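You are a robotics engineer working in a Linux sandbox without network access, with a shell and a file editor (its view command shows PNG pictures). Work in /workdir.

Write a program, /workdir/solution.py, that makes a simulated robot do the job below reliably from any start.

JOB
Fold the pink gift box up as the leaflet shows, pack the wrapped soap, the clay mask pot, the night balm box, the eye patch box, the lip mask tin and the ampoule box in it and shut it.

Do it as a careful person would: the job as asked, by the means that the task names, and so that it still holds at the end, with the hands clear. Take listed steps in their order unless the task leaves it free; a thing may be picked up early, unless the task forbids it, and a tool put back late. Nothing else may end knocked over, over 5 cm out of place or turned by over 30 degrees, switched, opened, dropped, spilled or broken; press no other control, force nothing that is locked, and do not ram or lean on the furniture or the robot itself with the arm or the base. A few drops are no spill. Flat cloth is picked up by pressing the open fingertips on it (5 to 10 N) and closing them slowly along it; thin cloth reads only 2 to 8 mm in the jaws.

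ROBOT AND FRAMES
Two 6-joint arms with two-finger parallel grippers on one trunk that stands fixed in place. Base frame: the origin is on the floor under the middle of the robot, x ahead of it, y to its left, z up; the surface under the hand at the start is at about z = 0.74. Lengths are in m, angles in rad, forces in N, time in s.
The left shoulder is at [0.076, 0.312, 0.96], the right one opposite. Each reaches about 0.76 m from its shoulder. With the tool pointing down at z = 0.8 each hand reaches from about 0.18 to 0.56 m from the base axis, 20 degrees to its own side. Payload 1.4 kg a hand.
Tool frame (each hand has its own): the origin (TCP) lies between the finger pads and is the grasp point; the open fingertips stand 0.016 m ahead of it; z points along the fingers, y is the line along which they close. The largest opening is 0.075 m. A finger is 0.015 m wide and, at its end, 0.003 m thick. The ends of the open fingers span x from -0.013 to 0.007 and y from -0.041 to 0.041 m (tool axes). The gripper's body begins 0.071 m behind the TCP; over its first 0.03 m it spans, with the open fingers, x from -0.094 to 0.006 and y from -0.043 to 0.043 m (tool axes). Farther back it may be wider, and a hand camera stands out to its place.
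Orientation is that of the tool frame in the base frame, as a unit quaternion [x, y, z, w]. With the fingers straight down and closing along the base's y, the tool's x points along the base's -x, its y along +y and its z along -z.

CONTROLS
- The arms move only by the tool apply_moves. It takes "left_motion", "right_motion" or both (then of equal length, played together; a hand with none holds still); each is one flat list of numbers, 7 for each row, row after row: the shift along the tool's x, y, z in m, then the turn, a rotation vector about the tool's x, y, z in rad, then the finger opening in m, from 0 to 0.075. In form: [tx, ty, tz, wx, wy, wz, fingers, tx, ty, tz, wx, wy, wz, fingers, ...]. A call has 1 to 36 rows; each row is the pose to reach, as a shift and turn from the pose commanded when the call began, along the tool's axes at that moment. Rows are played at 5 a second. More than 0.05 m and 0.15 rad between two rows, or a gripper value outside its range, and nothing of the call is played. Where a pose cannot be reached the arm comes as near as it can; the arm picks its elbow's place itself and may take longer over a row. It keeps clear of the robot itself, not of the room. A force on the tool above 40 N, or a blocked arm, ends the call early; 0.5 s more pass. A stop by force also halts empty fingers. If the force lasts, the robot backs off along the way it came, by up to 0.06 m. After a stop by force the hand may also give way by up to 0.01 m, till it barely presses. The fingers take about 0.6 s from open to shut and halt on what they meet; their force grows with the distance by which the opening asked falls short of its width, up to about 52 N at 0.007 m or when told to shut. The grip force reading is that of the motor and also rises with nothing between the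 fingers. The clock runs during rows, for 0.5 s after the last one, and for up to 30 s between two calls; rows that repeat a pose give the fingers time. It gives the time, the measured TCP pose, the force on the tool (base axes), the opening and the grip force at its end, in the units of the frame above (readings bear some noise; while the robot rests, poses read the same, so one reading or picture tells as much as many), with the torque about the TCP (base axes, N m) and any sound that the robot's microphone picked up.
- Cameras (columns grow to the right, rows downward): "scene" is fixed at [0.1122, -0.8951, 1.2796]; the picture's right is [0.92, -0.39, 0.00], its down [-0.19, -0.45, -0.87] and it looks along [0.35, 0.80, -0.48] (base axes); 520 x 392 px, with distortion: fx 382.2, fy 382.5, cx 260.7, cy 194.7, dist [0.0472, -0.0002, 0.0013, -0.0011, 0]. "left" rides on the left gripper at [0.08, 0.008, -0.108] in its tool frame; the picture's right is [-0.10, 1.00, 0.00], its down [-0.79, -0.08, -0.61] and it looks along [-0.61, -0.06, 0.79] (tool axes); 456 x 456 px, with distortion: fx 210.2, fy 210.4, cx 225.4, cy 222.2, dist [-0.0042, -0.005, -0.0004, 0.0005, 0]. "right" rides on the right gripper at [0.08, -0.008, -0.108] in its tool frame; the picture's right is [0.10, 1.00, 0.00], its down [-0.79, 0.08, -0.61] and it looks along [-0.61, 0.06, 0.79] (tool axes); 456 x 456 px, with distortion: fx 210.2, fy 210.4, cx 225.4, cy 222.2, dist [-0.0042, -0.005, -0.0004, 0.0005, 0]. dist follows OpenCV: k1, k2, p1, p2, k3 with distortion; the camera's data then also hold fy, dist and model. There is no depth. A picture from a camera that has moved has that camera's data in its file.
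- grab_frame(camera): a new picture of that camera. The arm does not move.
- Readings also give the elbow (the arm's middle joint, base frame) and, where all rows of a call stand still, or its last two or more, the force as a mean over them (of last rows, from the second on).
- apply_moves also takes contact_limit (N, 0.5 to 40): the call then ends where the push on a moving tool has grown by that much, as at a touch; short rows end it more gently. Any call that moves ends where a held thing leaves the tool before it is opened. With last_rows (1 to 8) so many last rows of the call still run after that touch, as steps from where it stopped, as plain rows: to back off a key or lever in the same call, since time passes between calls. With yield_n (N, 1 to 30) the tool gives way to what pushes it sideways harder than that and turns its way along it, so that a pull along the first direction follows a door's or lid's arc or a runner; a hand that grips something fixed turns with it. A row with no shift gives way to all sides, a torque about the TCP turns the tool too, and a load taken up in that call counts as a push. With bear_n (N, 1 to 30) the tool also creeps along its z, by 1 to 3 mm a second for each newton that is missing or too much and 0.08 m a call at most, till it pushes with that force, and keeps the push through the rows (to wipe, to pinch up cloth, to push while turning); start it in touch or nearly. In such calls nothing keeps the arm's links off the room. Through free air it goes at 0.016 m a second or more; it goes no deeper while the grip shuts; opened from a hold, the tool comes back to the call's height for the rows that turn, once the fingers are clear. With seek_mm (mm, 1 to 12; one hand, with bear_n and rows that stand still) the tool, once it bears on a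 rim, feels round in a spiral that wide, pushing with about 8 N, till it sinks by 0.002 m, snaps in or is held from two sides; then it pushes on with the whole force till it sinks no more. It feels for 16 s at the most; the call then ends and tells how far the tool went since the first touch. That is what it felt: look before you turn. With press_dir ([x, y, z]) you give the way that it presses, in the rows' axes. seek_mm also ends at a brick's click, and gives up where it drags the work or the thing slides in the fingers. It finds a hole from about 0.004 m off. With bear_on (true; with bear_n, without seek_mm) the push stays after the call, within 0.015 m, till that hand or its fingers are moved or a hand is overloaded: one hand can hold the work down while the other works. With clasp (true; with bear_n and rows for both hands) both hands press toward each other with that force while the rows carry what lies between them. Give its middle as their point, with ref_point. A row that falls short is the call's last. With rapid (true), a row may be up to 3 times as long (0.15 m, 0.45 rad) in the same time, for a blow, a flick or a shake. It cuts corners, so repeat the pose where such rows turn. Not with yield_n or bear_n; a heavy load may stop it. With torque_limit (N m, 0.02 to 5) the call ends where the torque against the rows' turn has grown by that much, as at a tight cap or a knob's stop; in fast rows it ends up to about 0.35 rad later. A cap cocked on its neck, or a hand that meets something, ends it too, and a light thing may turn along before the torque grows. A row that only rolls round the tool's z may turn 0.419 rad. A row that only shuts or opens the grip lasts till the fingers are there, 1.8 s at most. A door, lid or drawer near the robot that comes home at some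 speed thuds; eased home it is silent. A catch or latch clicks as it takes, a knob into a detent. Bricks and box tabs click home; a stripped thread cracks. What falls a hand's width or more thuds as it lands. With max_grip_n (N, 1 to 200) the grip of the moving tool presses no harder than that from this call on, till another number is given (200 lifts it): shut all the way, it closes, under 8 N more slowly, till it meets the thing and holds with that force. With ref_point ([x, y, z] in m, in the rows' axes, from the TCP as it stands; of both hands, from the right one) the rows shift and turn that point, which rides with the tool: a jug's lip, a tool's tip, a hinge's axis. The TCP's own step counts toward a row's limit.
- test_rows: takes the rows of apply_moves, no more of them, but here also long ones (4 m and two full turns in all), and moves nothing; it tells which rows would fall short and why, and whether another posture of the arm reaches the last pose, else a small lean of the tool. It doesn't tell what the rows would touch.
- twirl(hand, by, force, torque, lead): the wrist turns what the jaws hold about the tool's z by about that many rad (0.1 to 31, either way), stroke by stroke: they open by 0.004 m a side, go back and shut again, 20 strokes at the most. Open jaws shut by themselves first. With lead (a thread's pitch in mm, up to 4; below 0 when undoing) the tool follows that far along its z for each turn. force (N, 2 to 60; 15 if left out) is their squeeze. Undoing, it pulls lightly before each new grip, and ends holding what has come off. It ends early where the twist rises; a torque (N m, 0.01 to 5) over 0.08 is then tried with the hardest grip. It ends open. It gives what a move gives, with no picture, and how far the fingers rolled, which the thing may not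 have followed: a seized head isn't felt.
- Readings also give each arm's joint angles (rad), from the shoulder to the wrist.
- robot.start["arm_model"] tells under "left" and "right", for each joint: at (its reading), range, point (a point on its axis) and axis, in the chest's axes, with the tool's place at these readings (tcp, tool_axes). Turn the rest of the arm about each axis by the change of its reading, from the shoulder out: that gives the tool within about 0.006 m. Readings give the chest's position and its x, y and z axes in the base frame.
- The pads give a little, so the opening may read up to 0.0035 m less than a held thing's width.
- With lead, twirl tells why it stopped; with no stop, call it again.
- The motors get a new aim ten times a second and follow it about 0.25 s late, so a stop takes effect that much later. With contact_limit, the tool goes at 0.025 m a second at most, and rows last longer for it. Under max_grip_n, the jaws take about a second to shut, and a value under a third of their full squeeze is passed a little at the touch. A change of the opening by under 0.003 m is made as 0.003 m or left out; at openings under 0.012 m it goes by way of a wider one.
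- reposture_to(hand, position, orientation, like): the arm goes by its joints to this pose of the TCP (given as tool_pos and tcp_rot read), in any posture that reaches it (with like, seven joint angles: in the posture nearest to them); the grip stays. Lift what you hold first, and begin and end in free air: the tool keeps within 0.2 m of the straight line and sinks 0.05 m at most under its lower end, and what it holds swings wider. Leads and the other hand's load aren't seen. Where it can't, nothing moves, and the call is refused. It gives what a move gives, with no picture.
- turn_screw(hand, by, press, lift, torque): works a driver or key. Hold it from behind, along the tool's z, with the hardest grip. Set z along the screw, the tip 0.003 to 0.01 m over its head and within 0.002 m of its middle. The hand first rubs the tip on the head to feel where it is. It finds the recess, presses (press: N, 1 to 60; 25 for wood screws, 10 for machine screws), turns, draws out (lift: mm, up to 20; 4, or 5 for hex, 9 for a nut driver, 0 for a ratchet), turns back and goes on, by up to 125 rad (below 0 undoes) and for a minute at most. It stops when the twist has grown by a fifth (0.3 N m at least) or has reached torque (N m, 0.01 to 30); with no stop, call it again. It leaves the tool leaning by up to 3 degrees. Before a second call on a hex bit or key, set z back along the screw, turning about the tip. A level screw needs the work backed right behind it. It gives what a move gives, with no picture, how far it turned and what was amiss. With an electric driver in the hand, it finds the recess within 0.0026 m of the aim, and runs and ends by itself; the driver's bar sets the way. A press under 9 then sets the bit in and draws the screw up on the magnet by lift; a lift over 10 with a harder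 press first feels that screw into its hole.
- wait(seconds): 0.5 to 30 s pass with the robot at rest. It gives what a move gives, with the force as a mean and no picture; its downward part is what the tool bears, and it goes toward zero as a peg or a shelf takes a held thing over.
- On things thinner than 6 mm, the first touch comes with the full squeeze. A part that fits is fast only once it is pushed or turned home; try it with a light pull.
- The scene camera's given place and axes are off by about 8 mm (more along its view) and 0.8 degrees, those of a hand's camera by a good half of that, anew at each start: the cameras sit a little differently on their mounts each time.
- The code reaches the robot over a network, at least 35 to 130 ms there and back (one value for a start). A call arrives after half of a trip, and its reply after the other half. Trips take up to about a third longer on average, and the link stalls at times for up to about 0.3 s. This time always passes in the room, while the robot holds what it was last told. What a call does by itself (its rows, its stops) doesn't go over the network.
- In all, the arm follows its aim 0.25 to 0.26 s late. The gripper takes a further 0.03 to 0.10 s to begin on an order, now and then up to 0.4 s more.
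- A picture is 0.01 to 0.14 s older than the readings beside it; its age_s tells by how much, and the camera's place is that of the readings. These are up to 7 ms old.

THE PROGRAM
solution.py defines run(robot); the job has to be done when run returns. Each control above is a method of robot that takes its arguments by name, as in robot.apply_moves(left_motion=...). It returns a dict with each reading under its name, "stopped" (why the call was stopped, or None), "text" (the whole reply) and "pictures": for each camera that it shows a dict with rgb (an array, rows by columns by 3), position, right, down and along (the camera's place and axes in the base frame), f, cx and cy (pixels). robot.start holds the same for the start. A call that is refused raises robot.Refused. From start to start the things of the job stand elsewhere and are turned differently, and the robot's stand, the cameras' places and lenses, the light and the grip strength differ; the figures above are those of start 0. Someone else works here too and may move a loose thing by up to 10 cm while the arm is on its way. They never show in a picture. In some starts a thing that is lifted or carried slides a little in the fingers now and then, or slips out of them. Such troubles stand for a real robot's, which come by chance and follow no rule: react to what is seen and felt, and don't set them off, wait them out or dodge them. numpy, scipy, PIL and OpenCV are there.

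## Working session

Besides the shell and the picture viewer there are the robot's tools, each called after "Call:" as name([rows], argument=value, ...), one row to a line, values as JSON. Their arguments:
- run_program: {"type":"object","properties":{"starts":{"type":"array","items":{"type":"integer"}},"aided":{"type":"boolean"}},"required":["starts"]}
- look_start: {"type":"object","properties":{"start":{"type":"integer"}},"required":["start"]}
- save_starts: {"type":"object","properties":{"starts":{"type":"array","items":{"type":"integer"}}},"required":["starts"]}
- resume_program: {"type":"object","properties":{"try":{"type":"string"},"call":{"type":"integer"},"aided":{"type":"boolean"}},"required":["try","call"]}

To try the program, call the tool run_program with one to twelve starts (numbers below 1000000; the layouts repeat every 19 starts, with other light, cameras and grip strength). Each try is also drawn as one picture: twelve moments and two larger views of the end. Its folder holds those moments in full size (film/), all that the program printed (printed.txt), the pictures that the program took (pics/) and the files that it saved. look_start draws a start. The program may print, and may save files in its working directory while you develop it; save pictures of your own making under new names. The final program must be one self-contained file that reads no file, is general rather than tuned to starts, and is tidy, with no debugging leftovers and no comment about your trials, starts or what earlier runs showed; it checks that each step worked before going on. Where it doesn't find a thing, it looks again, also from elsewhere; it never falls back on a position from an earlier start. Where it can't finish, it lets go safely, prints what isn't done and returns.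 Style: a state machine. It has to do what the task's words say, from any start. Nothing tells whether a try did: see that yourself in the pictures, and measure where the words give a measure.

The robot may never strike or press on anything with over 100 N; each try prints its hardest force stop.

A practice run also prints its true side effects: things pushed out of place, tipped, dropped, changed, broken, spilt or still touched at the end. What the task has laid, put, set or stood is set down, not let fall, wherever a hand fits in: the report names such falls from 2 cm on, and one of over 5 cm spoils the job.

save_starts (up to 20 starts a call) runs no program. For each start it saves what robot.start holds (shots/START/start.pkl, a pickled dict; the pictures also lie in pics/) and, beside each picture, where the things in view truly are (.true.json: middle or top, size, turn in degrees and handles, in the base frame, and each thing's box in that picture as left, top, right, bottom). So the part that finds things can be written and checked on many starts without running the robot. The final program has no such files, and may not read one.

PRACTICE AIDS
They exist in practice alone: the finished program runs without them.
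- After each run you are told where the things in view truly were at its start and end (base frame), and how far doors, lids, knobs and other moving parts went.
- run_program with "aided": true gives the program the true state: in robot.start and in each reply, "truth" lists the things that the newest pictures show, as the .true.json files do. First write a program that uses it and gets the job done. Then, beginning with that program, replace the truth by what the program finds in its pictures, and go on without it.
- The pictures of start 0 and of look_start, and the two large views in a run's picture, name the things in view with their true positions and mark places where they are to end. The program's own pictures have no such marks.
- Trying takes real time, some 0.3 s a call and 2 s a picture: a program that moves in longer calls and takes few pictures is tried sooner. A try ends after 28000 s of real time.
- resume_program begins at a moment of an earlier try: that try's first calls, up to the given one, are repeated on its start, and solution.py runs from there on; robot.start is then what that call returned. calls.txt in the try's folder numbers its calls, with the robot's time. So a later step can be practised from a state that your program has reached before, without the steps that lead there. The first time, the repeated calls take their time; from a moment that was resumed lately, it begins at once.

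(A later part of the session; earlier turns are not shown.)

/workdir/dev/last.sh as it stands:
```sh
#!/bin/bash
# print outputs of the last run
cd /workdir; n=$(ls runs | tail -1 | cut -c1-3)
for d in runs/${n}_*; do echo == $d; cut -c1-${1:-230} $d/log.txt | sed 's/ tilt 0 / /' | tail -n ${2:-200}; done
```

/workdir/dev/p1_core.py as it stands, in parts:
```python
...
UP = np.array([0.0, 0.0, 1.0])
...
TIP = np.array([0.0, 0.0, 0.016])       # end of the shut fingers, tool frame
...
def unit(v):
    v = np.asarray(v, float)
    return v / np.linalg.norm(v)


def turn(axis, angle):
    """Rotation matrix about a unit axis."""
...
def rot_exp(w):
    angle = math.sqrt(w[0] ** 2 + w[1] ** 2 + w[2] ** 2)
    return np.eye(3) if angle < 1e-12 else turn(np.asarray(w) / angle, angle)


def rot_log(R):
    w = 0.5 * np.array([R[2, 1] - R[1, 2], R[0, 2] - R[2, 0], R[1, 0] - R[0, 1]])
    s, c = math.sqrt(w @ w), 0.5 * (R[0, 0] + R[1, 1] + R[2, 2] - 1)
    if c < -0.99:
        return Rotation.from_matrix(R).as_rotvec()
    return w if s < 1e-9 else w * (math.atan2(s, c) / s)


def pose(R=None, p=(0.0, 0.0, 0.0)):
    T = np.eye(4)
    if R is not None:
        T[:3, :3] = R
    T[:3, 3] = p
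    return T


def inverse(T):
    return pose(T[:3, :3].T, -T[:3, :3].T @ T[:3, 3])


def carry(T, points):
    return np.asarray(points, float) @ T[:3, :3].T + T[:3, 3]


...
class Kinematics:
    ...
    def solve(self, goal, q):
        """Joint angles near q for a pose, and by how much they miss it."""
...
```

Call:
run_program(starts=[0,9,14], aided=true)

```text
start 0: the program ran to its end; ended at 26 s after 25 calls; force stops 0; side effects: none; picture: runs/023_start0/film.png
truly, at the start (base frame, m): pink gift box middle [0.423, -0.202, 0.741], turned -176.0 degrees; wrapped soap middle [0.517, 0.177, 0.755], turned -103.0 degrees; pink gift box inside top [0.423, -0.203, 0.742], turned -176.0 degrees; clay mask pot middle [0.505, 0.088, 0.755], turned -86.0 degrees; night balm box middle [0.585, 0.077, 0.755], turned -104.0 degrees; eye patch box middle [0.438, 0.188, 0.754], turned -94.0 degrees; lip mask tin middle [0.426, 0.099, 0.753], turned -107.0 degrees; ampoule box middle [0.597, 0.166, 0.753], turned -95.0 degrees; pink gift box right front ear middle [0.294, -0.11, 0.741], turned to -0.0 degrees (shut 90.0, open 0.0); pink gift box inner wall middle [0.411, -0.045, 0.741], turned to -0.0 degrees (shut 90.0, open 0.0); pink gift box wall top middle [0.414, -0.073, 0.741], turned to -0.0 degrees (shut 90.0, open 0.0); pink gift box front wall middle [0.416, -0.101, 0.741], turned to -0.0 degrees (shut 90.0, open 0.0); pink gift box right side middle [0.301, -0.211, 0.741], turned to 0.0 degrees (shut 90.0, open 0.0); pink gift box right back ear middle [0.309, -0.31, 0.741], turned to 0.0 degrees (shut 90.0, open 0.0); pink gift box left front ear middle [0.537, -0.092, 0.741], turned to -0.0 degrees (shut 90.0, open 0.0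); pink gift box back wall middle [0.43, -0.302, 0.741], turned to -0.0 degrees (shut 90.0, open 0.0)
truly, at the end (base frame, m): pink gift box middle [0.423, -0.202, 0.741], turned -176.0 degrees; wrapped soap middle [0.517, 0.177, 0.755], turned -103.0 degrees; pink gift box inside top [0.423, -0.203, 0.742], turned -176.0 degrees; clay mask pot middle [0.505, 0.088, 0.755], turned -86.0 degrees; night balm box middle [0.585, 0.077, 0.755], turned -104.0 degrees; eye patch box middle [0.438, 0.188, 0.754], turned -94.0 degrees; lip mask tin middle [0.426, 0.099, 0.753], turned -107.0 degrees; ampoule box middle [0.597, 0.166, 0.753], turned -95.0 degrees; pink gift box left side middle [0.545, -0.193, 0.741], turned to 0.0 degrees (shut 90.0, open 0.0); pink gift box left back ear middle [0.551, -0.293, 0.741], turned to 0.0 degrees (shut 90.0, open 0.0); pink gift box left front ear middle [0.537, -0.092, 0.741], turned to -0.0 degrees (shut 90.0, open 0.0); gift box leaflet middle [0.721, -0.209, 0.873], turned -94.0 degrees; pink gift box back wall middle [0.43, -0.302, 0.741], turned to -0.0 degrees (shut 90.0, open 0.0); pink gift box front wall middle [0.416, -0.101, 0.741], turned to -0.0 degrees (shut 90.0, open 0.0); pink gift box left lid wing middle [0.55, -0.395, 0.741], turned to 0.0 degrees (shut 90.0, open 0.0); pink gift box wall top middle [0.414, -0.073, 0.741], turned to -0.0 degrees (shut 90.0, open 0.0)
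truly, parts that move: pink gift box right front ear turns from 90 (shut) to 0 (open) degrees: -0 at the start, -0 to -0 on the way, -0 at the end; pink gift box inner wall turns from 90 (shut) to 0 (open) degrees: -0 at the start, -0 to -0 on the way, -0 at the end; pink gift box wall top turns from 90 (shut) to 0 (open) degrees: -0 at the start, -0 to -0 on the way, -0 at the end; pink gift box front wall turns from 90 (shut) to 0 (open) degrees: -0 at the start, -0 to -0 on the way, -0 at the end; pink gift box right side turns from 90 (shut) to 0 (open) degrees: 0 at the start, 0 to 0 on the way, 0 at the end; pink gift box right back ear turns from 90 (shut) to 0 (open) degrees: 0 at the start, 0 to 0 on the way, 0 at the end; pink gift box left front ear turns from 90 (shut) to 0 (open) degrees: -0 at the start, -0 to -0 on the way, -0 at the end; pink gift box back wall turns from 90 (shut) to 0 (open) degrees: -0 at the start, -0 to -0 on the way, -0 at the end

start 9: the program ran to its end; ended at 24 s after 25 calls; force stops 0; side effects: none; picture: runs/023_start9/film.png
truly, at the start (base frame, m): pink gift box middle [0.409, -0.27, 0.741], turned 173.0 degrees; wrapped soap middle [0.524, 0.125, 0.755], turned -103.0 degrees; pink gift box inside top [0.409, -0.272, 0.742], turned 173.0 degrees; clay mask pot middle [0.512, 0.036, 0.755], turned -86.0 degrees; night balm box middle [0.591, 0.025, 0.755], turned -104.0 degrees; eye patch box middle [0.445, 0.136, 0.754], turned -94.0 degrees; lip mask tin middle [0.433, 0.047, 0.753], turned -107.0 degrees; ampoule box middle [0.604, 0.114, 0.753], turned -95.0 degrees; pink gift box right front ear middle [0.3, -0.156, 0.741], turned to -0.0 degrees (shut 90.0, open 0.0); pink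 gift box right side middle [0.288, -0.256, 0.741], turned to 0.0 degrees (shut 90.0, open 0.0); pink gift box front wall middle [0.421, -0.17, 0.741], turned to -0.0 degrees (shut 90.0, open 0.0); pink gift box wall top middle [0.424, -0.142, 0.741], turned to -0.0 degrees (shut 90.0, open 0.0); pink gift box inner wall middle [0.427, -0.114, 0.741], turned to 0.0 degrees (shut 90.0, open 0.0); goods tray middle [0.518, 0.08, 0.747], turned -98.0 degrees; pink gift box right back ear middle [0.277, -0.356, 0.741], turned to 0.0 degrees (shut 90.0, open 0.0); pink gift box back wall middle [0.398, -0.37, 0.741], turned to -0.0 degrees (shut 90.0, open 0.0)
truly, at the end (base frame, m): pink gift box middle [0.409, -0.27, 0.741], turned 173.0 degrees; wrapped soap middle [0.524, 0.125, 0.755], turned -103.0 degrees; pink gift box inside top [0.409, -0.272, 0.742], turned 173.0 degrees; clay mask pot middle [0.512, 0.036, 0.755], turned -86.0 degrees; night balm box middle [0.591, 0.025, 0.755], turned -104.0 degrees; eye patch box middle [0.445, 0.136, 0.754], turned -94.0 degrees; lip mask tin middle [0.433, 0.047, 0.753], turned -107.0 degrees; ampoule box middle [0.604, 0.114, 0.753], turned -95.0 degrees; pink gift box left side middle [0.53, -0.285, 0.741], turned to 0.0 degrees (shut 90.0, open 0.0); pink gift box left back ear middle [0.519, -0.384, 0.741], turned to 0.0 degrees (shut 90.0, open 0.0); pink gift box left front ear middle [0.542, -0.184, 0.741], turned to -0.0 degrees (shut 90.0, open 0.0); pink gift box back wall middle [0.398, -0.37, 0.741], turned to -0.0 degrees (shut 90.0, open 0.0); pink gift box front wall middle [0.421, -0.17, 0.741], turned to -0.0 degrees (shut 90.0, open 0.0); gift box leaflet middle [0.737, -0.309, 0.873], turned -98.0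 degrees; pink gift box left lid wing middle [0.498, -0.483, 0.741], turned to 0.0 degrees (shut 90.0, open 0.0); pink gift box wall top middle [0.424, -0.142, 0.741], turned to -0.0 degrees (shut 90.0, open 0.0)
truly, parts that move: pink gift box right front ear turns from 90 (shut) to 0 (open) degrees: -0 at the start, -0 to -0 on the way, -0 at the end; pink gift box right side turns from 90 (shut) to 0 (open) degrees: 0 at the start, 0 to 0 on the way, 0 at the end; pink gift box front wall turns from 90 (shut) to 0 (open) degrees: -0 at the start, -0 to -0 on the way, -0 at the end; pink gift box wall top turns from 90 (shut) to 0 (open) degrees: -0 at the start, -0 to -0 on the way, -0 at the end; pink gift box inner wall turns from 90 (shut) to 0 (open) degrees: 0 at the start, 0 to 0 on the way, 0 at the end; pink gift box right back ear turns from 90 (shut) to 0 (open) degrees: 0 at the start, 0 to 0 on the way, 0 at the end; pink gift box back wall turns from 90 (shut) to 0 (open) degrees: -0 at the start, -0 to -0 on the way, -0 at the end; pink gift box left side turns from 90 (shut) to 0 (open) degrees: 0 at the start, 0 to 0 on the way, 0 at the end

start 14: the program ran to its end; ended at 24 s after 23 calls; force stops 0; side effects: none; picture: runs/023_start14/film.png
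truly, at the start (base frame, m): pink gift box middle [0.397, -0.091, 0.741], turned -179.0 degrees; wrapped soap middle [0.524, 0.278, 0.755], turned -104.0 degrees; pink gift box inside top [0.397, -0.092, 0.742], turned -179.0 degrees; clay mask pot middle [0.51, 0.189, 0.755], turned -87.0 degrees; night balm box middle [0.589, 0.177, 0.755], turned -105.0 degrees; eye patch box middle [0.445, 0.29, 0.754], turned -95.0 degrees; lip mask tin middle [0.431, 0.201, 0.753], turned -108.0 degrees; ampoule box middle [0.603, 0.266, 0.753], turned -96.0 degrees; pink gift box right front ear middle [0.273, 0.008, 0.741], turned to -0.0 degrees (shut 90.0, open 0.0); pink gift box right side middle [0.275, -0.094, 0.741], turned to 0.0 degrees (shut 90.0, open 0.0); pink gift box front wall middle [0.395, 0.01, 0.741], turned to -0.0 degrees (shut 90.0, open 0.0); pink gift box wall top middle [0.394, 0.038, 0.741], turned to -0.0 degrees (shut 90.0, open 0.0); pink gift box inner wall middle [0.393, 0.066, 0.741], turned to -0.0 degrees (shut 90.0, open 0.0); pink gift box right back ear middle [0.277, -0.193, 0.741], turned to 0.0 degrees (shut 90.0, open 0.0); pink gift box back wall middle [0.399, -0.191, 0.741], turned to -0.0 degrees (shut 90.0, open 0.0); pink gift box left front ear middle [0.516, 0.014, 0.741], turned to -0.0 degrees (shut 90.0, open 0.0)
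truly, at the end (base frame, m): pink gift box middle [0.397, -0.091, 0.741], turned -179.0 degrees; wrapped soap middle [0.524, 0.278, 0.755], turned -104.0 degrees; pink gift box inside top [0.397, -0.092, 0.742], turned -179.0 degrees; clay mask pot middle [0.51, 0.189, 0.755], turned -87.0 degrees; night balm box middle [0.589, 0.177, 0.755], turned -105.0 degrees; eye patch box middle [0.445, 0.29, 0.754], turned -95.0 degrees; lip mask tin middle [0.431, 0.201, 0.753], turned -108.0 degrees; ampoule box middle [0.603, 0.266, 0.753], turned -96.0 degrees; pink gift box left side middle [0.519, -0.088, 0.741], turned to 0.0 degrees (shut 90.0, open 0.0); pink gift box left back ear middle [0.521, -0.188, 0.741], turned to 0.0 degrees (shut 90.0, open 0.0); pink gift box back wall middle [0.399, -0.191, 0.741], turned to -0.0 degrees (shut 90.0, open 0.0); pink gift box left front ear middle [0.516, 0.014, 0.741], turned to -0.0 degrees (shut 90.0, open 0.0); pink gift box left lid wing middle [0.514, -0.289, 0.741], turned to 0.0 degrees (shut 90.0, open 0.0); pink gift box front wall middle [0.395, 0.01, 0.741], turned to -0.0 degrees (shut 90.0, open 0.0); pink gift box lid middle [0.401, -0.288, 0.741], turned to 0.0 degrees (shut 90.0, open 0.0); pink gift box wall top middle [0.394, 0.038, 0.741], turned to -0.0 degrees (shut 90.0, open 0.0)
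truly, parts that move: pink gift box right front ear turns from 90 (shut) to 0 (open) degrees: -0 at the start, -0 to -0 on the way, -0 at the end; pink gift box right side turns from 90 (shut) to 0 (open) degrees: 0 at the start, 0 to 0 on the way, 0 at the end; pink gift box front wall turns from 90 (shut) to 0 (open) degrees: -0 at the start, -0 to -0 on the way, -0 at the end; pink gift box wall top turns from 90 (shut) to 0 (open) degrees: -0 at the start, -0 to -0 on the way, -0 at the end; pink gift box inner wall turns from 90 (shut) to 0 (open) degrees: -0 at the start, -0 to -0 on the way, -0 at the end; pink gift box right back ear turns from 90 (shut) to 0 (open) degrees: 0 at the start, 0 to 0 on the way, 0 at the end; pink gift box back wall turns from 90 (shut) to 0 (open) degrees: -0 at the start, -0 to -0 on the way, -0 at the end; pink gift box left front ear turns from 90 (shut) to 0 (open) degrees: -0 at the start, -0 to -0 on the way, -0 at the end
```

```bash
cd /workdir; dev/last.sh 100 | grep -i skip; ls runs/023_start9/pics | head -50 | tr '\n' ' '; cat dev/mont.py; python3 dev/mont.py v/a.png 5 0.6 0 $(ls runs/023_start9/pics/*right.png | tail -n 17 | sed -n '1,2p;5,6p;9p;12,14p;16,17p')
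```

```text
skip cam+u reach right 0.181 [ 0.2666  0.3015  2.0316  0.8083  1.5709 -2.0595]
skip cam+v reach right 0.488 [ 0.3394  0.1485  2.2266  0.7658  1.571  -2.0595]
skip al+25 reach right 0.188 [ 0.2485  0.079   2.5593  0.073   1.6461 -2.0595]
skip al-20 reach right 0.199 [ 0.1887  0.5875  1.5809  1.3199  1.5303 -2.0595]
skip lat+ reach right 0.353 [-0.4817  0.5159  1.7395  1.2297  1.0689 -2.0595]
skip lat- reach right 0.229 [ 0.0388  0.3556  2.1599  0.6051  2.1708 -2.0595]
skip cam+u reach right 0.106 [ 0.5838  0.3959  1.8986  0.8469  1.5708 -2.0595]
skip cam+v reach right 0.008 [0.5462 0.5661 1.6375 0.938  1.5707 2.0595]
skip al+25 reach right 0.099 [ 0.6619  0.1815  2.4004  0.2027  1.8275 -2.0595]
skip al-20 reach right 0.136 [ 0.4594  0.6332  1.514   1.3121  1.424  -2.0595]
skip lat+ reach right 0.286 [-0.2432  0.2587  2.1575  0.8992  0.9937 -2.0595]
skip lat- reach right 0.133 [ 0.3801  0.4081  2.0507  0.921   2.127  -2.0595]
skip cam+u reach right 0.178 [ 0.09    0.2157  2.1444  0.7815  1.571  -2.0595]
skip cam+v reach right 0.484 [ 0.1681  0.0624  2.3242  0.7545  1.5711 -2.0595]
skip al+25 reach right 0.185 [ 0.0749 -0.0156  2.6567  0.0716  1.6539 -2.0595]
skip al-20 reach right 0.197 [ 0.0044  0.4959  1.7266  1.2655  1.5277 -2.0595]
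skip lat+ reach right 0.360 [-0.7086  0.4413  1.85    1.2117  1.0811 -2.0595]
skip lat- reach right 0.230 [-0.1558  0.2742  2.2769  0.5678  2.1708 -2.0595]
000_left.json 000_left.png 000_right.json 000_right.png 000_scene.json 000_scene.png 003_right.json 003_right.png 006_right.json 006_right.png 008_right.json 008_right.png 010_right.json 010_right.png 013_right.json 013_right.png 015_right.json 015_right.png 017_right.json 017_right.png 020_right.json 020_right.png 022_right.json 022_right.png 024_right.json 024_right.png 026_right.json 026_right.png 029_scene.json 029_scene.png import sys,cv2,numpy as np,glob,os
# mont.py out cols scale rot files...
out,cols,scale,rot=sys.argv[1],int(sys.argv[2]),float(sys.argv[3]),int(sys.argv[4])
ims=[]
for f in sys.argv[5:]:
    im=cv2.imread(f)
    if rot and im.shape[0]==im.shape[1]: im=im[::-1,::-1].copy()
    im=cv2.resize(im,None,fx=scale,fy=scale,interpolation=cv2.INTER_CUBIC if scale>1 else cv2.INTER_AREA)
    cv2.putText(im,os.path.basename(f)[:-4],(4,14),0,0.5,(0,255,255),1)
    ims.append(im)
H=max(i.shape[0] for i in ims);W=max(i.shape[1] for i in ims)
ims=[cv2.copyMakeBorder(i,0,H-i.shape[0],0,W-i.shape[1],0) for i in ims]
while len(ims)%cols: ims.append(np.zeros_like(ims[0]))
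cv2.imwrite(out,np.vstack([np.hstack(ims[r:r+cols]) for r in range(0,len(ims),cols)]))
```

View /workdir/v/a.png

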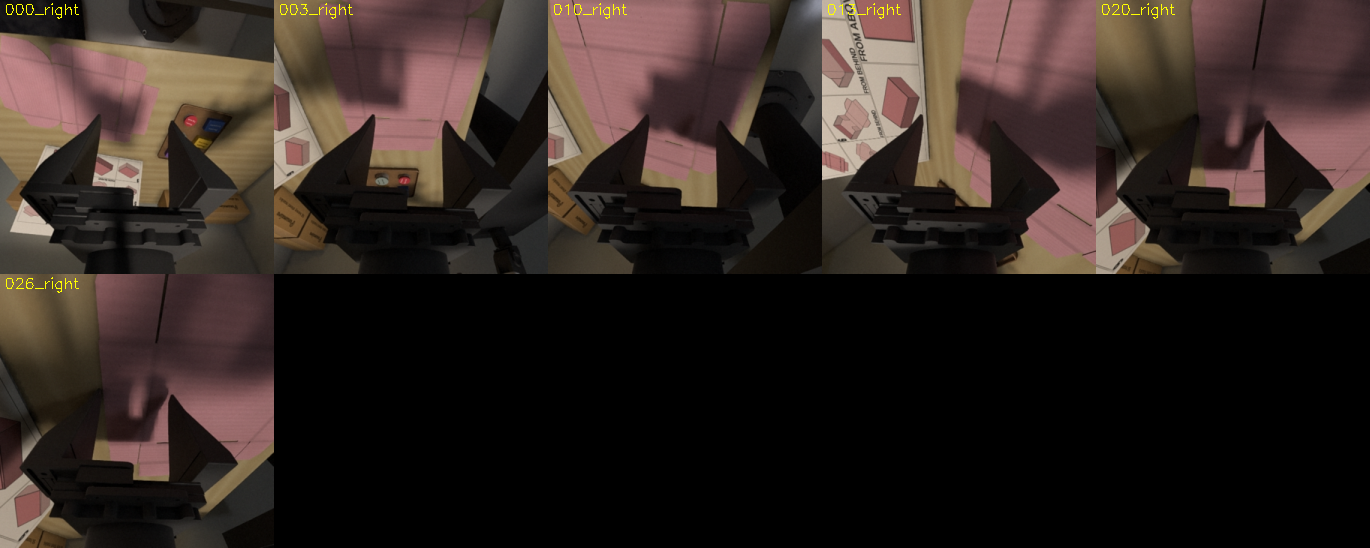

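```bash
cd /workdir; python3 - <<'EOF'
import cv2,numpy as np
rows=[]
for f in ('runs/023_start9/pics/026_right.png','runs/020_start19/pics/034_scene.png'):
    import glob,os
    if not os.path.exists(f): f=sorted(glob.glob(os.path.dirname(f)+'/*scene.png'))[-1]
    im=cv2.imread(f); x=cv2.GaussianBlur(im.astype(np.float32),(0,0),0.7)+4
    m=np.log(x[...,2]*x[...,0]/x[...,1]**2); g=np.clip((m+0.5)*200,0,255).astype(np.uint8)
    b=(255*(im/255.)**0.6).astype(np.uint8)
    r=np.hstack([b,cv2.cvtColor(g,cv2.COLOR_GRAY2BGR)]); rows.append(cv2.resize(r,(1200,int(1200*r.shape[0]/r.shape[1])),interpolation=cv2.INTER_CUBIC))
cv2.imwrite('v/a.png',np.vstack(rows))
EOF
cat runs/023_start9/pics/026_right.json
```

```text
{"position": [0.5233, -0.3837, 0.8724], "right": [-0.9988, 0.0298, 0.0393], "down": [0.0477, 0.7901, 0.6111], "along": [-0.0128, 0.6122, -0.7905], "f": 210.2, "cx": 225.4, "cy": 222.2, "fy": 210.4, "dist": [-0.0042, -0.005, -0.0004, 0.0005, 0], "model": "radial", "age_s": 0.025}
```

View /workdir/v/a.png

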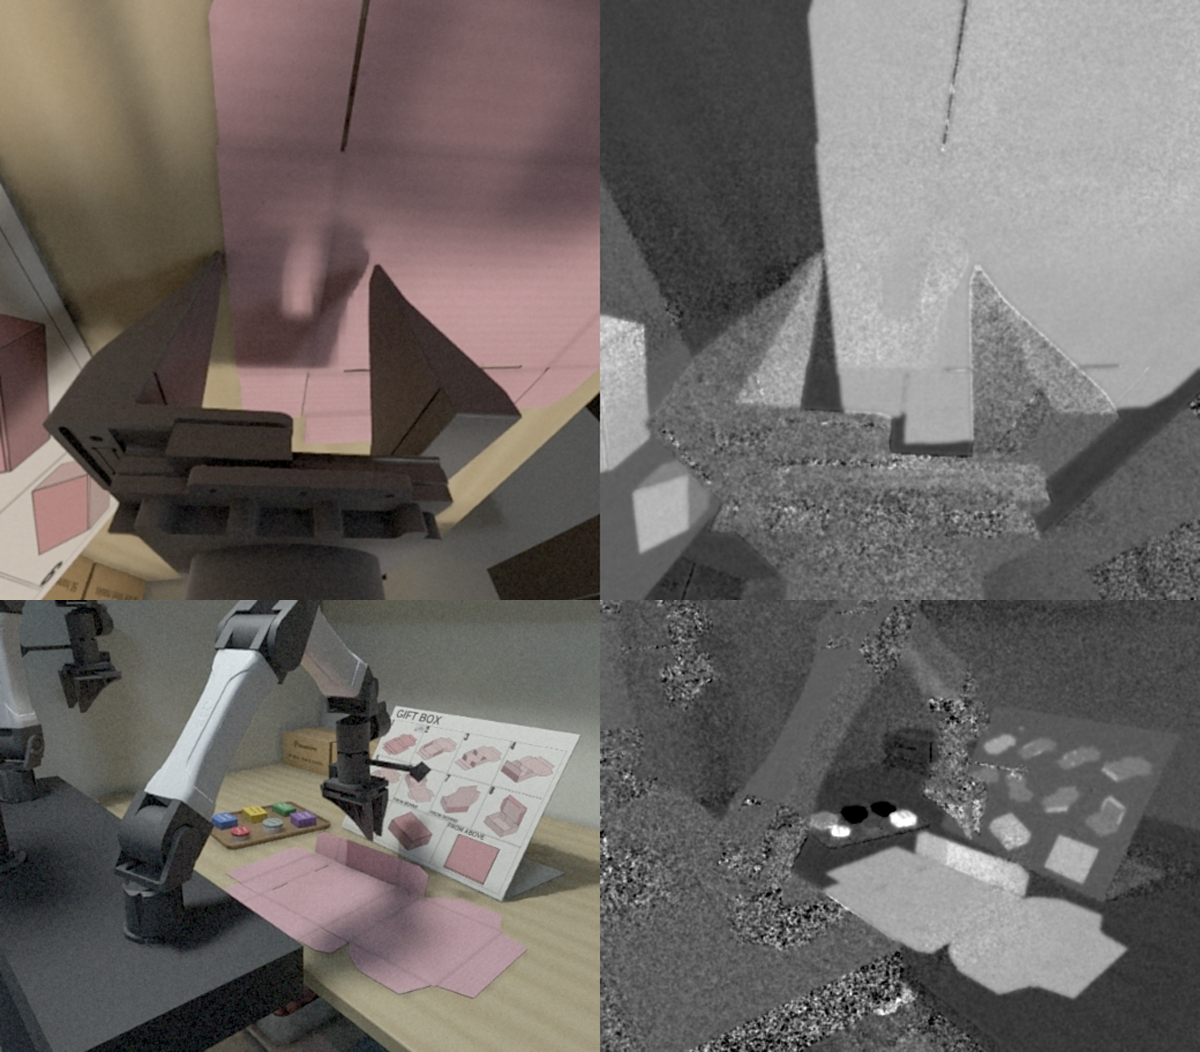

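```bash
cd /workdir; cat > dev/p2_box.py <<'EOF'


# ---------------------------------------------------------------- the box

TABLE = 0.74
CARD = 0.0015                           # thickness of the card
MID = 0.00085                           # height of the creases over the table


class Panel:
    """A flat part of the blank. Measures are in mm in the flat blank: u across the
    sides, v towards the front wall, from the middle of the floor."""

    def __init__(self, parent, hinge, out, outline):
        self.parent = parent
        self.hinge = np.array([*hinge, 0.0]) / 1000
        self.out = np.array([*out, 0.0])
        self.axis = np.cross(self.out, UP)
        corners = np.array([[u, v, 0.0] for u, v in outline]) / 1000
        sides = np.roll(corners, -1, 0) - corners
        if np.cross(sides[0], sides[1])[2] < 0:
            corners = corners[::-1]
            sides = np.roll(corners, -1, 0) - corners
        self.corners = corners
        self.normals = np.array([unit(np.cross(s, UP)) for s in sides])
        self.limits = (self.normals * corners).sum(1)
        self.length = float(((corners - self.hinge) @ self.out).max())


def both_ways(half):
    return half + [(-u, v) for u, v in half[::-1]]


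def blank_panels():
    panels = {
        "floor": Panel(None, (0, 0), (1, 0), both_ways([(96, -74.5), (96, 74.5)])),
        "front": Panel("floor", (0, 74.5), (0, 1), both_ways([(95.5, 74.5), (95.5, 126.5)])),
        "top": Panel("front", (0, 126.5), (0, 1), both_ways([(95.5, 126.5), (95.5, 131.3)])),
        "inner": Panel("top", (0, 131.3), (0, 1), both_ways([(93, 131.3), (93, 183)])),
        "back": Panel("floor", (0, -74.5), (0, -1), both_ways([(95.5, -126.5), (95.5, -74.5)])),
        "lid": Panel("back", (0, -126.5), (0, -1), both_ways([(92.5, -268.5), (92.5, -126.5)])),
        "flap": Panel("lid", (0, -268.5), (0, -1), both_ways([(76, -313), (87, -268.5)])),
    }
    for name, s in (("near", -1), ("far", 1)):
        def mirror(outline):
            return [(s * u, v) for u, v in outline]
        panels[name] = Panel("floor", (s * 96, 0), (s, 0), mirror(
            [(96, -72.2), (148, -72.2), (148, 72.2), (96, 72.2)]))
        panels[name + " front ear"] = Panel(name, (s * 122, 72.2), (0, 1), mirror(
            [(97, 72.2), (147.5, 72.2), (147.5, 113), (136.5, 131), (97, 131)]))
        panels[name + " back ear"] = Panel(name, (s * 122, -72.2), (0, -1), mirror(
            [(97, -72.2), (147.5, -72.2), (147.5, -110), (136.5, -128), (97, -128)]))
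        panels[name + " wing"] = Panel("lid", (s * 92.5, -197), (s, 0), mirror(
            [(92.5, -131), (134, -180), (134, -245), (92.5, -262)]))
    return panels


PANELS = blank_panels()
CREASES = [name for name in PANELS if name != "floor"]


class Box:
    """Where the box stands and how far each crease is folded (rad)."""

    def __init__(self, x, y, yaw, folds=None):
        self.x, self.y, self.yaw = x, y, yaw
        self.folds = dict.fromkeys(CREASES, 0.0) | (folds or {})

    def moved(self, x, y, yaw):
        return Box(x, y, yaw, self.folds)

    def folded(self, folds):
        return Box(self.x, self.y, self.yaw, self.folds | folds)

    def frame(self):
        return pose(turn(UP, self.yaw), [self.x, self.y, TABLE])

    def frames(self):
        """For each panel, the motion from the flat blank to where it is now."""
        frames = {"floor": self.frame() @ pose(p=UP * MID)}
        for name in CREASES:
            panel = PANELS[name]
            R = turn(panel.axis, self.folds[name])
            frames[name] = frames[panel.parent] @ pose(R, panel.hinge - R @ panel.hinge)
        return frames

    def corners(self):
        return np.vstack([carry(T, PANELS[name].corners) for name, T in self.frames().items()])


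def first_hit(frames, origin, rays):
    """Number of the panel that each ray meets first, or -1."""
    nearest, hit = np.full(len(rays), np.inf), np.full(len(rays), -1)
    for k, (name, T) in enumerate(frames.items()):
        panel = PANELS[name]
        start, ways = carry(inverse(T), origin), rays @ T[:3, :3]
        depth = -start[2] / np.where(np.abs(ways[:, 2]) < 1e-9, 1e-9, ways[:, 2])
        inside = ((start + depth[:, None] * ways) @ panel.normals.T <= panel.limits).all(1)
        inside &= (depth > 0) & (depth < nearest)
        nearest[inside], hit[inside] = depth[inside], k
    return hit
EOF
cat > dev/p3_see.py <<'EOF'


# ---------------------------------------------------------------- pictures

class View:
    """A picture with its camera."""

    def __init__(self, picture):
        R = np.column_stack([picture["right"], picture["down"], picture["along"]])
        self.pose = pose(Rotation.from_matrix(R).as_matrix(), picture["position"])
        self.pivot = self.pose[:3, 3]       # the point about which the pose is in doubt
        self.focal = np.array([picture["f"], picture.get("fy", picture["f"])])
        self.centre = np.array([picture["cx"], picture["cy"]])
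        self.dist = np.array(picture.get("dist", np.zeros(5)), float)
        self.rgb = np.asarray(picture["rgb"])[..., :3]
        logs = np.log(cv2.GaussianBlur(self.rgb.astype(np.float32), (0, 0), 0.7) + 4)
        self.light = logs.mean(2)
        self.pink = logs[..., 0] + logs[..., 2] - 2 * logs[..., 1]
        self.free = np.ones(self.light.shape, np.float32)   # 0 where the robot is in the way

    def project(self, points):
        local = (np.asarray(points, float) - self.pose[:3, 3]) @ self.pose[:3, :3]
        depth = np.maximum(local[..., 2], 1e-3)
        x, y = np.clip(local[..., 0] / depth, -2, 2), np.clip(local[..., 1] / depth, -2, 2)
        k1, k2, p1, p2, _ = self.dist
        r2 = x * x + y * y
        grow = 1 + k1 * r2 + k2 * r2 * r2
        bent = np.stack([x * grow + 2 * p1 * x * y + p2 * (r2 + 2 * x * x),
                         y * grow + 2 * p2 * x * y + p1 * (r2 + 2 * y * y)], -1)
        return bent * self.focal + self.centre

    def rays(self, pixels):
        (fx, fy), (cx, cy) = self.focal, self.centre
        flat = cv2.undistortPoints(np.asarray(pixels, float).reshape(-1, 1, 2),
                                   np.array([[fx, 0, cx], [0, fy, cy], [0, 0, 1]]), self.dist)
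        return np.c_[flat[:, 0], np.ones(len(flat))] @ self.pose[:3, :3].T

    def slope(self, points, normals):
        """How far each point moves along a picture direction for a step along x, y, z."""
        local = (points - self.pose[:3, 3]) @ self.pose[:3, :3]
        across = normals * self.focal / local[:, 2:]
        along = -(across * local[:, :2]).sum(1) / local[:, 2]
        return np.c_[across, along] @ self.pose[:3, :3].T

    def nudge(self, step):
        """Shift the camera by step[:3] and turn it by step[3:] about its pivot."""
        R = rot_exp(step[3:])
        self.pose = pose(R, self.pivot - R @ self.pivot + step[:3]) @ self.pose

    @staticmethod
    def read(image, pixels):
        """Values of an image at pixels; 0 outside of it."""
        where = np.asarray(pixels, np.float32)
        flat = where.reshape(-1, 2)
        flat = np.vstack([flat, np.zeros((-len(flat) % 1024 or 1024, 2), np.float32)])
        values = cv2.remap(image, flat.reshape(-1, 1024, 2), None, cv2.INTER_LINEAR)
        return values.ravel()[:where.size // 2].reshape(where.shape[:-1])

    def across(self, image, pixels, normals, offsets):
        """Profiles of an image across edges, smoothed along them."""
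        lines = pixels[:, None] + offsets[None, :, None] * normals[:, None]
        beside = normals[:, None, ::-1] * [1, -1]
        return sum(self.read(image, lines + k * beside) for k in (-1.5, 0, 1.5)) / 3


def rim_points(spacing=0.006):
    """Points round each panel: their panel's number, place and outward direction."""
    owner, points, outward = [], [], []
    for k, panel in enumerate(PANELS.values()):
        for a, b, n in zip(panel.corners, np.roll(panel.corners, -1, 0), panel.normals):
            count = int(np.linalg.norm(b - a) / spacing)
            for i in range(count):
                owner.append(k)
                points.append(a + (b - a) * (i + 1) / (count + 1))
                outward.append(n)
    return np.array(owner), np.array(points), np.array(outward)


RIM = rim_points()


class Edges:
    """The box's edges as a camera should see them."""

    def __init__(self, view, box):
        frames = box.frames()
        owner, flat, outward = RIM
        T = np.array(list(frames.values()))[owner]
        points = np.einsum("nij,nj->ni", T[:, :3, :3], flat) + T[:, :3, 3]
        outward, faces = np.einsum("nij,nj->ni", T[:, :3, :3], outward), T[:, :3, 2]
        pixels = view.project(points)
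        along = view.project(points + 0.001 * np.cross(faces, outward)) - pixels
        normals = along[:, ::-1] * [1, -1] / (np.linalg.norm(along, axis=1)[:, None] + 1e-9)
        slope = view.slope(points, normals)
        sign = np.where((slope * outward).sum(1) < 0, -1, 1)[:, None]
        normals, slope = normals * sign, slope * sign
        points = points + 0.5 * CARD * faces * np.sign((slope * faces).sum(1))[:, None]
        seen = ((view.read(view.free, pixels) > 0.99) & (np.linalg.norm(along, axis=1) > 0.08)
                & ((points - view.pose[:3, 3]) @ view.pose[:3, 2] > 0.03))
        owner, points, pixels, normals = owner[seen], points[seen], pixels[seen], normals[seen]
        inner, outer, beyond = (
            first_hit(frames, view.pose[:3, 3], view.rays(pixels + k * normals))
            if len(pixels) else owner for k in (-1.5, 1.5, 5.0))
        tilts = np.array([F[:3, 2] for F in frames.values()])
        level = (outer >= 0) & (np.abs((tilts[outer] * tilts[owner]).sum(1)) > 0.95)
        keep = (inner == owner) & ~level & ((outer < 0) == (beyond < 0))
        self.owner, self.points, self.normals = owner[keep], points[keep], normals[keep]
        self.pixels, self.outline = view.project(self.points), outer[keep] < 0
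        self.view, self.frames = view, frames

    def strengths(self, reach):
        """How much the picture looks like each edge, at offsets up to reach pixels."""
        view = self.view
        offsets = np.arange(-reach - 3, reach + 3.1, 0.5)
        pink, light, free = (view.across(image, self.pixels, self.normals, offsets)
                             for image in (view.pink, view.light, view.free))
        count = len(offsets) - 12

        def near(values, first, last):
            return sum(values[:, 6 + k:6 + k + count] for k in range(first, last + 1)) / (
                last - first + 1)
        inside, outside = near(pink, -6, -2), near(pink, 2, 6)
        outline = (near(pink, -4, -1) - near(pink, 1, 4)) / view.contrast
        outline *= (inside > view.level) & (outside < view.level)
        outline *= near(light, 2, 6) > near(light, -6, -2) - 0.45
        step = [near(v, -3, -1) - near(v, 1, 3) - 0.5 * (near(v, -6, -4) - near(v, -3, -1)
                + near(v, 1, 3) - near(v, 4, 6)) * 4 / 3 for v in (light, pink)]
        crease = np.minimum(np.hypot(step[0] / 0.2, step[1] / 0.4), 1.2)
        crease *= np.minimum(inside, outside) > view.level
        strength = np.where(self.outline[:, None], outline, crease)
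        return offsets[6:-6], strength * (near(free, -6, 6) > 0.99)

    def match(self, reach):
        """For each edge the offset at which the picture shows it, and how surely."""
        offsets, strength = self.strengths(reach)
        best = np.argmax(strength * np.exp(-0.5 * (offsets / reach) ** 2), 1)
        rows = np.arange(len(best))
        for _ in range(2):
            best = np.clip(best, 1, len(offsets) - 2)
            best += np.argmax([strength[rows, best + k] for k in (-1, 0, 1)], 0) - 1
        best = np.clip(best, 1, len(offsets) - 2)
        a, b, c = (strength[rows, best + k] for k in (-1, 0, 1))
        peak = np.clip(0.5 * (a - c) / np.minimum(a - 2 * b + c, -1e-6), -1, 1)
        sure = np.clip((b - 0.25) / 0.3, 0, 1) * np.where(self.outline, 1.0, 0.5)
        return offsets[best] + 0.5 * peak, sure

    def slopes(self, box, creases):
        """How the edges move in the picture with the box's x, y, yaw and creases,
        and with the camera."""
        slope = self.view.slope(self.points, self.normals)
        columns = [slope[:, 0], slope[:, 1],
                   np.cross(self.points - [box.x, box.y, 0], slope)[:, 2]]
        for name in creases:
            T, panel = self.frames[name], PANELS[name]
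            moves = np.array([name in lineage(other) for other in PANELS])[self.owner]
            lever = np.cross(self.points - carry(T, panel.hinge), slope)
            columns.append(moves * (lever @ (T[:3, :3] @ panel.axis)))
        return np.column_stack(columns), -np.c_[slope, np.cross(self.points - self.view.pivot, slope)]


def lineage(name):
    return [name] + lineage(PANELS[name].parent) if name else []


def fit_box(views, box, doubt, creases=None, reaches=(14, 10, 7, 5, 3, 3)):
    """Fit the box, the named creases and the cameras' poses to the pictures. doubt is that of
    the box's x, y and yaw, creases holds the doubt of each, view.doubt that of a camera."""
    creases = creases or {}
    own = 3 + len(creases)
    prior = 1 / np.concatenate([doubt, list(creases.values()), *[v.doubt for v in views]]) ** 2
    total = np.zeros(len(prior))
    for reach in reaches:
        rows, misses, weights = [], [], []
        for k, view in enumerate(views):
            edges = Edges(view, box)
            miss, sure = edges.match(reach)
            row = np.zeros((len(miss), len(prior)))
            row[:, :own], row[:, own + 6 * k:own + 6 * k + 6] = edges.slopes(box, creases)
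            rows.append(row)
            misses.append(miss)
            weights.append(sure)
        J, miss, sure = np.vstack(rows), np.concatenate(misses), np.concatenate(weights)
        step = np.zeros(len(prior))
        for scale in np.geomspace(reach, max(0.2 * reach, 0.7), 5):
            weight = sure / (1 + ((miss - J @ step) / scale) ** 2) ** 2
            normal = (J.T * weight) @ J + np.diag(prior)
            step = np.linalg.solve(normal, J.T @ (weight * miss) - prior * total)
        total += step
        box = Box(box.x + step[0], box.y + step[1], box.yaw + step[2], box.folds | {
            name: box.folds[name] + change for name, change in zip(creases, step[3:])})
        for k, view in enumerate(views):
            view.nudge(step[own + 6 * k:own + 6 * k + 6])
    box.agreement = float(weight.sum())
    box.spread = np.sqrt(np.diag(np.linalg.inv(normal)))
    return box
EOF
cat > dev/lib.py <<'EOF'
import pickle,json,glob,os,sys,time
for f in sorted(glob.glob('/workdir/dev/p[1-3]_*.py')): exec(compile(open(f).read(),f,'exec'))
np.set_printoptions(linewidth=200,suppress=True,precision=3)
def load(run): return pickle.load(open(f'/workdir/runs/{run}/log.pkl','rb'))
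def meas(l,h): return pose(Rotation.from_quat(l[h+'_tcp_rot']).as_matrix(),l[h+'_tool_pos'])
NAMES={'right side':'near','left side':'far','front wall':'front','wall top':'top','inner wall':'inner','back wall':'back','lid':'lid','lid flap':'flap','right lid wing':'near wing','left lid wing':'far wing','right front ear':'near front ear','left front ear':'far front ear','right back ear':'near back ear','left back ear':'far back ear'}
def truebox(T):
    b=T['pink gift box']; return Box(b['centre'][0],b['centre'][1],np.radians((b['yaw']+360)%360-180),{v:np.radians(T[k]['now']) for k,v in NAMES.items() if k in T})
def draw(view,box,scale=2,reach=3,gamma=0.6):
    im=cv2.resize((255*(view.rgb[...,::-1]/255.)**gamma).astype(np.uint8),None,fx=scale,fy=scale,interpolation=cv2.INTER_CUBIC)
    e=Edges(view,box); m,s=e.match(reach)
    for p,o,k in zip(e.pixels,e.outline,s):
        cv2.circle(im,tuple(int(v) for v in ((p+0.5)*scale-0.5).round()),1,((0,255,0) if o else (255,255,0)) if k>0.2 else (0,0,255),-1)
    return im
def sheet(ims,cols,out='/workdir/v/a.png'):
    H=max(i.shape[0] for i in ims);W=max(i.shape[1] for i in ims)
    ims=[cv2.copyMakeBorder(i,0,H-i.shape[0],0,W-i.shape[1],0) for i in ims]
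    while len(ims)%cols: ims.append(np.zeros_like(ims[0]))
    cv2.imwrite(out,np.vstack([np.hstack(ims[r:r+cols]) for r in range(0,len(ims),cols)]))
EOF
cat > dev/t1.py <<'EOF'
exec(open('/workdir/dev/lib.py').read())
ims=[]
for run in ('023_start0','023_start9','023_start14'):
    L=load(run); print(run)
    for n,e in L.items():
        if 'right' not in e['pics']: continue
        v=View(e['pics']['right']); M=meas(e['last'],'right'); v.pivot=carry(M,TIP); box=truebox(L[0]['T'])
        pk=v.pink[:170][v.light[:170]>3.3]; lo,hi=np.percentile(pk,[5,90]); v.level=0.1 if n else 0.1; v.contrast=0.55
        v.doubt=[0.01]*3+[0.1]*3; P0=v.pose.copy(); t=time.time()
        r=fit_box([v],box,[1e-6]*3,reaches=(25,20,14,10,7,5,3,3))
        D=v.pose@inverse(P0); tip=carry(M,TIP); dp=(carry(D,tip)-tip)*1000; dw=np.degrees(rot_log(D[:3,:3]))
        print(n,f"{e['mem'].get('tag','-'):8s} dtip",dp.round(1),'rot',dw.round(1),'| tool',(M[:3,:3].T@dp).round(1),(M[:3,:3].T@dw).round(1),f'ag {r.agreement:.0f} sd',(r.spread[3:6]*1000).round(1),'F',e['last']['right_force'])
        if run=='023_start9' and n in (0,3,13,26): ims.append(draw(v,box,1.5))
sheet(ims,2)
EOF
python3 dev/t1.py
```

```text
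023_start0
0 -        dtip [ 8.1 -5.4  9. ] rot [-0.3  2.1  0.5] | tool [-8.1 -5.4 -9. ] [ 0.3  2.1 -0.5] ag 109 sd [1.4 1.2 2.3] F [-1.1, -1.0, 0.7]
3 high     dtip [-4.1  4.6 -3.6] rot [-0.8 -0.1 -0.1] | tool [-4.8  3.8  3.6] [0.  0.8 0.1] ag 92 sd [1.9 0.7 0.3] F [1.0, 1.4, 2.0]
5 near     dtip [-3.8 -0.4 -7.6] rot [ 0.2 -0.  -0.6] | tool [0.  3.7 7.6] [ 0.  -0.2  0.6] ag 58 sd [0.7 1.3 1.8] F [4.1, 0.6, -0.4]
7 near+25  dtip [-3.3  0.5 -7.7] rot [ 0.9 -0.9 -0.6] | tool [-0.8 -0.1  8.3] [ 1.  -1.   0.2] ag 49 sd [1.  1.1 1.4] F [-4.4, -1.4, 0.2]
9 near-20  dtip [-2.6  1.6 -6.8] rot [-0.5  0.3 -0.2] | tool [-1.8  4.5  5.7] [-0.3  0.6 -0. ] ag 80 sd [0.4 0.4 0.6] F [3.5, 1.7, -1.0]
11 far-45   dtip [ 3.3  2.6 -9.2] rot [0.4 1.2 0.8] | tool [-2.3  3.9  9. ] [-1.1 -0.9 -0.2] ag 62 sd [1.6 0.9 1.4] F [-3.7, -0.3, 1.7]
13 far      dtip [-0.5  2.5 -6.9] rot [0.  0.5 0.2] | tool [-2.5  0.5  6.9] [-0.5 -0.1 -0.2] ag 62 sd [0.6 0.8 1.1] F [-9.0, -2.2, -0.4]
15 far12    dtip [-3.3 -0.3 -2.3] rot [-0.8  0.1 -0.3] | tool [0.1 3.2 2.5] [-0.1  0.7  0.3] ag 51 sd [0.5 1.  2.3] F [-6.6, -2.3, 2.1]
17 far0     dtip [-2.6 -0.2 -2.7] rot [-0.9  0.2 -0.3] | tool [-0.   2.6  2.8] [-0.3  0.8  0.4] ag 41 sd [0.7 1.  3.3] F [-0.9, 0.1, 2.4]
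19 press10  dtip [-1.   1.3 -4.3] rot [-0.7  0.5  0.2] | tool [-1.3  0.7  4.3] [-0.6  0.6 -0.2] ag 35 sd [0.6 0.9 2.7] F [2.9, 1.2, 14.1]
21 press22  dtip [ 1.9  2.  -1.4] rot [-0.6  0.   0.3] | tool [-1.8 -2.1  1.4] [-0.1  0.6 -0.3] ag 34 sd [0.5 0.8 2.8] F [-1.1, 0.1, 25.1]
23 far12b   dtip [-2.1  0.1 -3.8] rot [-0.5  0.  -0.2] | tool [-0.3  2.   3.9] [-0.1  0.4  0.3] ag 51 sd [0.5 1.  2.3] F [-5.8, -1.2, -0.4]
023_start9
0 -        dtip [ 10.7 -13.4   4.5] rot [ 0.2  2.8 -0.5] | tool [-10.6 -13.4  -4.6] [-0.2  2.8  0.6] ag 101 sd [1.9 1.7 2.2] F [-0.5, 0.8, -0.1]
3 high     dtip [-4.4  7.1 -6.6] rot [-0.8  1.7 -1.1] | tool [-6.4  5.3  6.6] [-1.6  1.   1.1] ag 95 sd [1.9 0.7 0.3] F [-0.5, 1.1, 1.6]
5 near     dtip [ -4.    1.7 -10.8] rot [ 0.4  1.5 -1.8] | tool [-1.3  4.  10.8] [-1.6 -0.3  1.8] ag 54 sd [0.9 1.2 1.8] F [3.6, 1.3, -0.3]
7 near+25  dtip [-5.3  3.5 -8. ] rot [ 0.3  0.8 -1.7] | tool [-2.8  2.   9.6] [-0.8 -0.9  1.4] ag 52 sd [1.5 1.1 1.8] F [-3.6, -0.4, 0.4]
9 near-20  dtip [ -0.6   2.4 -11.1] rot [-0.5  1.7 -1.3] | tool [-2.3  4.4 10.2] [-1.7  1.1  1. ] ag 75 sd [0.4 0.4 0.6] F [3.5, 0.5, -0.7]
11 far-45   dtip [  5.5   2.7 -14.9] rot [ 1.1  2.6 -0.2] | tool [-3.2  6.7 14.3] [-2.7 -0.4  0.7] ag 59 sd [1.6 1.  1.5] F [-3.0, -1.1, 2.0]
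13 far      dtip [-2.7  2.1 -8.1] rot [ 0.2  2.1 -1.3] | tool [-1.7  3.1  8. ] [-2.1  0.1  1.3] ag 67 sd [0.7 1.3 1.2] F [-7.3, -0.5, 0.6]
15 far12    dtip [-3.2  2.9 -5.2] rot [-0.5  2.  -1.4] | tool [-2.5  3.4  5.3] [-1.9  0.7  1.4] ag 49 sd [0.5 1.  2.1] F [-7.4, -0.2, 1.7]
17 far0     dtip [-2.9  2.8 -6.3] rot [-0.2  2.  -1.3] | tool [-2.4  3.   6.4] [-2.   0.4  1.3] ag 42 sd [0.6 1.  2.9] F [0.7, 0.0, 1.5]
19 press10  dtip [-2.5  1.3 -3.5] rot [-0.5  1.7 -1.4] | tool [-1.   2.5  3.6] [-1.6  0.6  1.4] ag 44 sd [0.6 1.2 3.1] F [2.4, 1.4, 14.8]
21 press22  dtip [ 0.3  1.5 -1.3] rot [-0.4  1.2 -1.2] | tool [-1.5 -0.2  1.3] [-1.2  0.5  1.3] ag 40 sd [0.7 1.7 3.2] F [0.4, 0.2, 25.0]
23 far12b   dtip [-3.8  2.4 -5.1] rot [-0.9  1.9 -1.6] | tool [-1.9  3.9  5.3] [-1.7  1.   1.6] ag 41 sd [0.7 1.3 3.4] F [-0.5, 0.0, -2.3]
023_start14
0 -        dtip [  9.9 -14.3  -8.2] rot [-3.1  3.6  1.2] | tool [ -9.6 -14.7   8. ] [ 3.1  3.6 -1.1] ag 105 sd [1.1 1.3 1.3] F [-0.5, -0.7, 0.6]
3 high     dtip [-0.3 -6.8 -5. ] rot [-2.1  4.2  0.7] | tool [6.8 0.3 5. ] [-4.2  2.1 -0.7] ag 82 sd [2.  0.7 0.3] F [-0.2, -0.5, 0.8]
5 near     dtip [11.2  0.1  5.4] rot [-8.6  6.2  2.8] | tool [  0.2 -11.2  -5.5] [-6.5  8.5 -2.7] ag 30 sd [2.3 4.1 2.8] F [4.0, 2.7, -1.2]
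7 near+25  dtip [ 0.7 -8.5 -2.4] rot [ 0.2  3.6 -0.8] | tool [ 8.5 -1.6  2. ] [-3.6 -0.6  0.6] ag 45 sd [1.3 1.1 1.6] F [-4.5, -3.3, 1.0]
9 near-20  dtip [  5.7 -13.6 -13.3] rot [-4.2  4.   1.2] | tool [13.7 -0.7 14.3] [-4.1  3.5 -2.5] ag 60 sd [0.5 0.4 0.6] F [3.2, 3.5, -2.1]
11 far-45   dtip [ 12.3  -9.3 -23.2] rot [-3.1  5.2  2.6] | tool [ 9.7  7.5 25. ] [-5.3  0.4 -3.9] ag 51 sd [1.2 0.8 1.2] F [-0.7, -0.5, 2.4]
13 far      dtip [ 1.5 -8.9 -8.6] rot [-0.8  5.6  1.2] | tool [ 8.9 -1.3  8.6] [-5.6  0.8 -1.2] ag 60 sd [0.5 0.6 1. ] F [-7.8, -4.5, 0.5]
15 far12    dtip [-1.9 -9.1 -5.5] rot [-1.4  5.1  1.2] | tool [9.  1.9 5.6] [-5.1  1.4 -1.2] ag 26 sd [0.4 1.1 2.9] F [-0.4, 0.3, 1.3]
17 far0     dtip [-2.4 -9.2 -4.2] rot [-1.4  5.2  1.3] | tool [9.2 2.4 4.3] [-5.2  1.4 -1.3] ag 24 sd [0.4 1.2 3.6] F [5.1, 3.7, 9.8]
19 press10  dtip [-1.6 -9.9 -3.3] rot [-1.1  5.   1.3] | tool [9.9 1.5 3.4] [-5.   1.1 -1.3] ag 25 sd [0.4 1.  3.3] F [1.9, 3.4, 17.9]
21 press22  dtip [ 1.3 -9.9  0.5] rot [-0.7  4.4  1.3] | tool [10.  -1.2 -0.4] [-4.4  0.7 -1.3] ag 28 sd [0.4 0.8 3.1] F [0.5, 1.5, 28.4]
23 far12b   dtip [ -1.7 -10.5  -9.6] rot [0.1 5.1 1.3] | tool [10.5  1.5  9.7] [-5.1 -0.1 -1.3] ag 27 sd [0.3 0.9 3. ] F [-6.0, -2.4, 0.0]
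```

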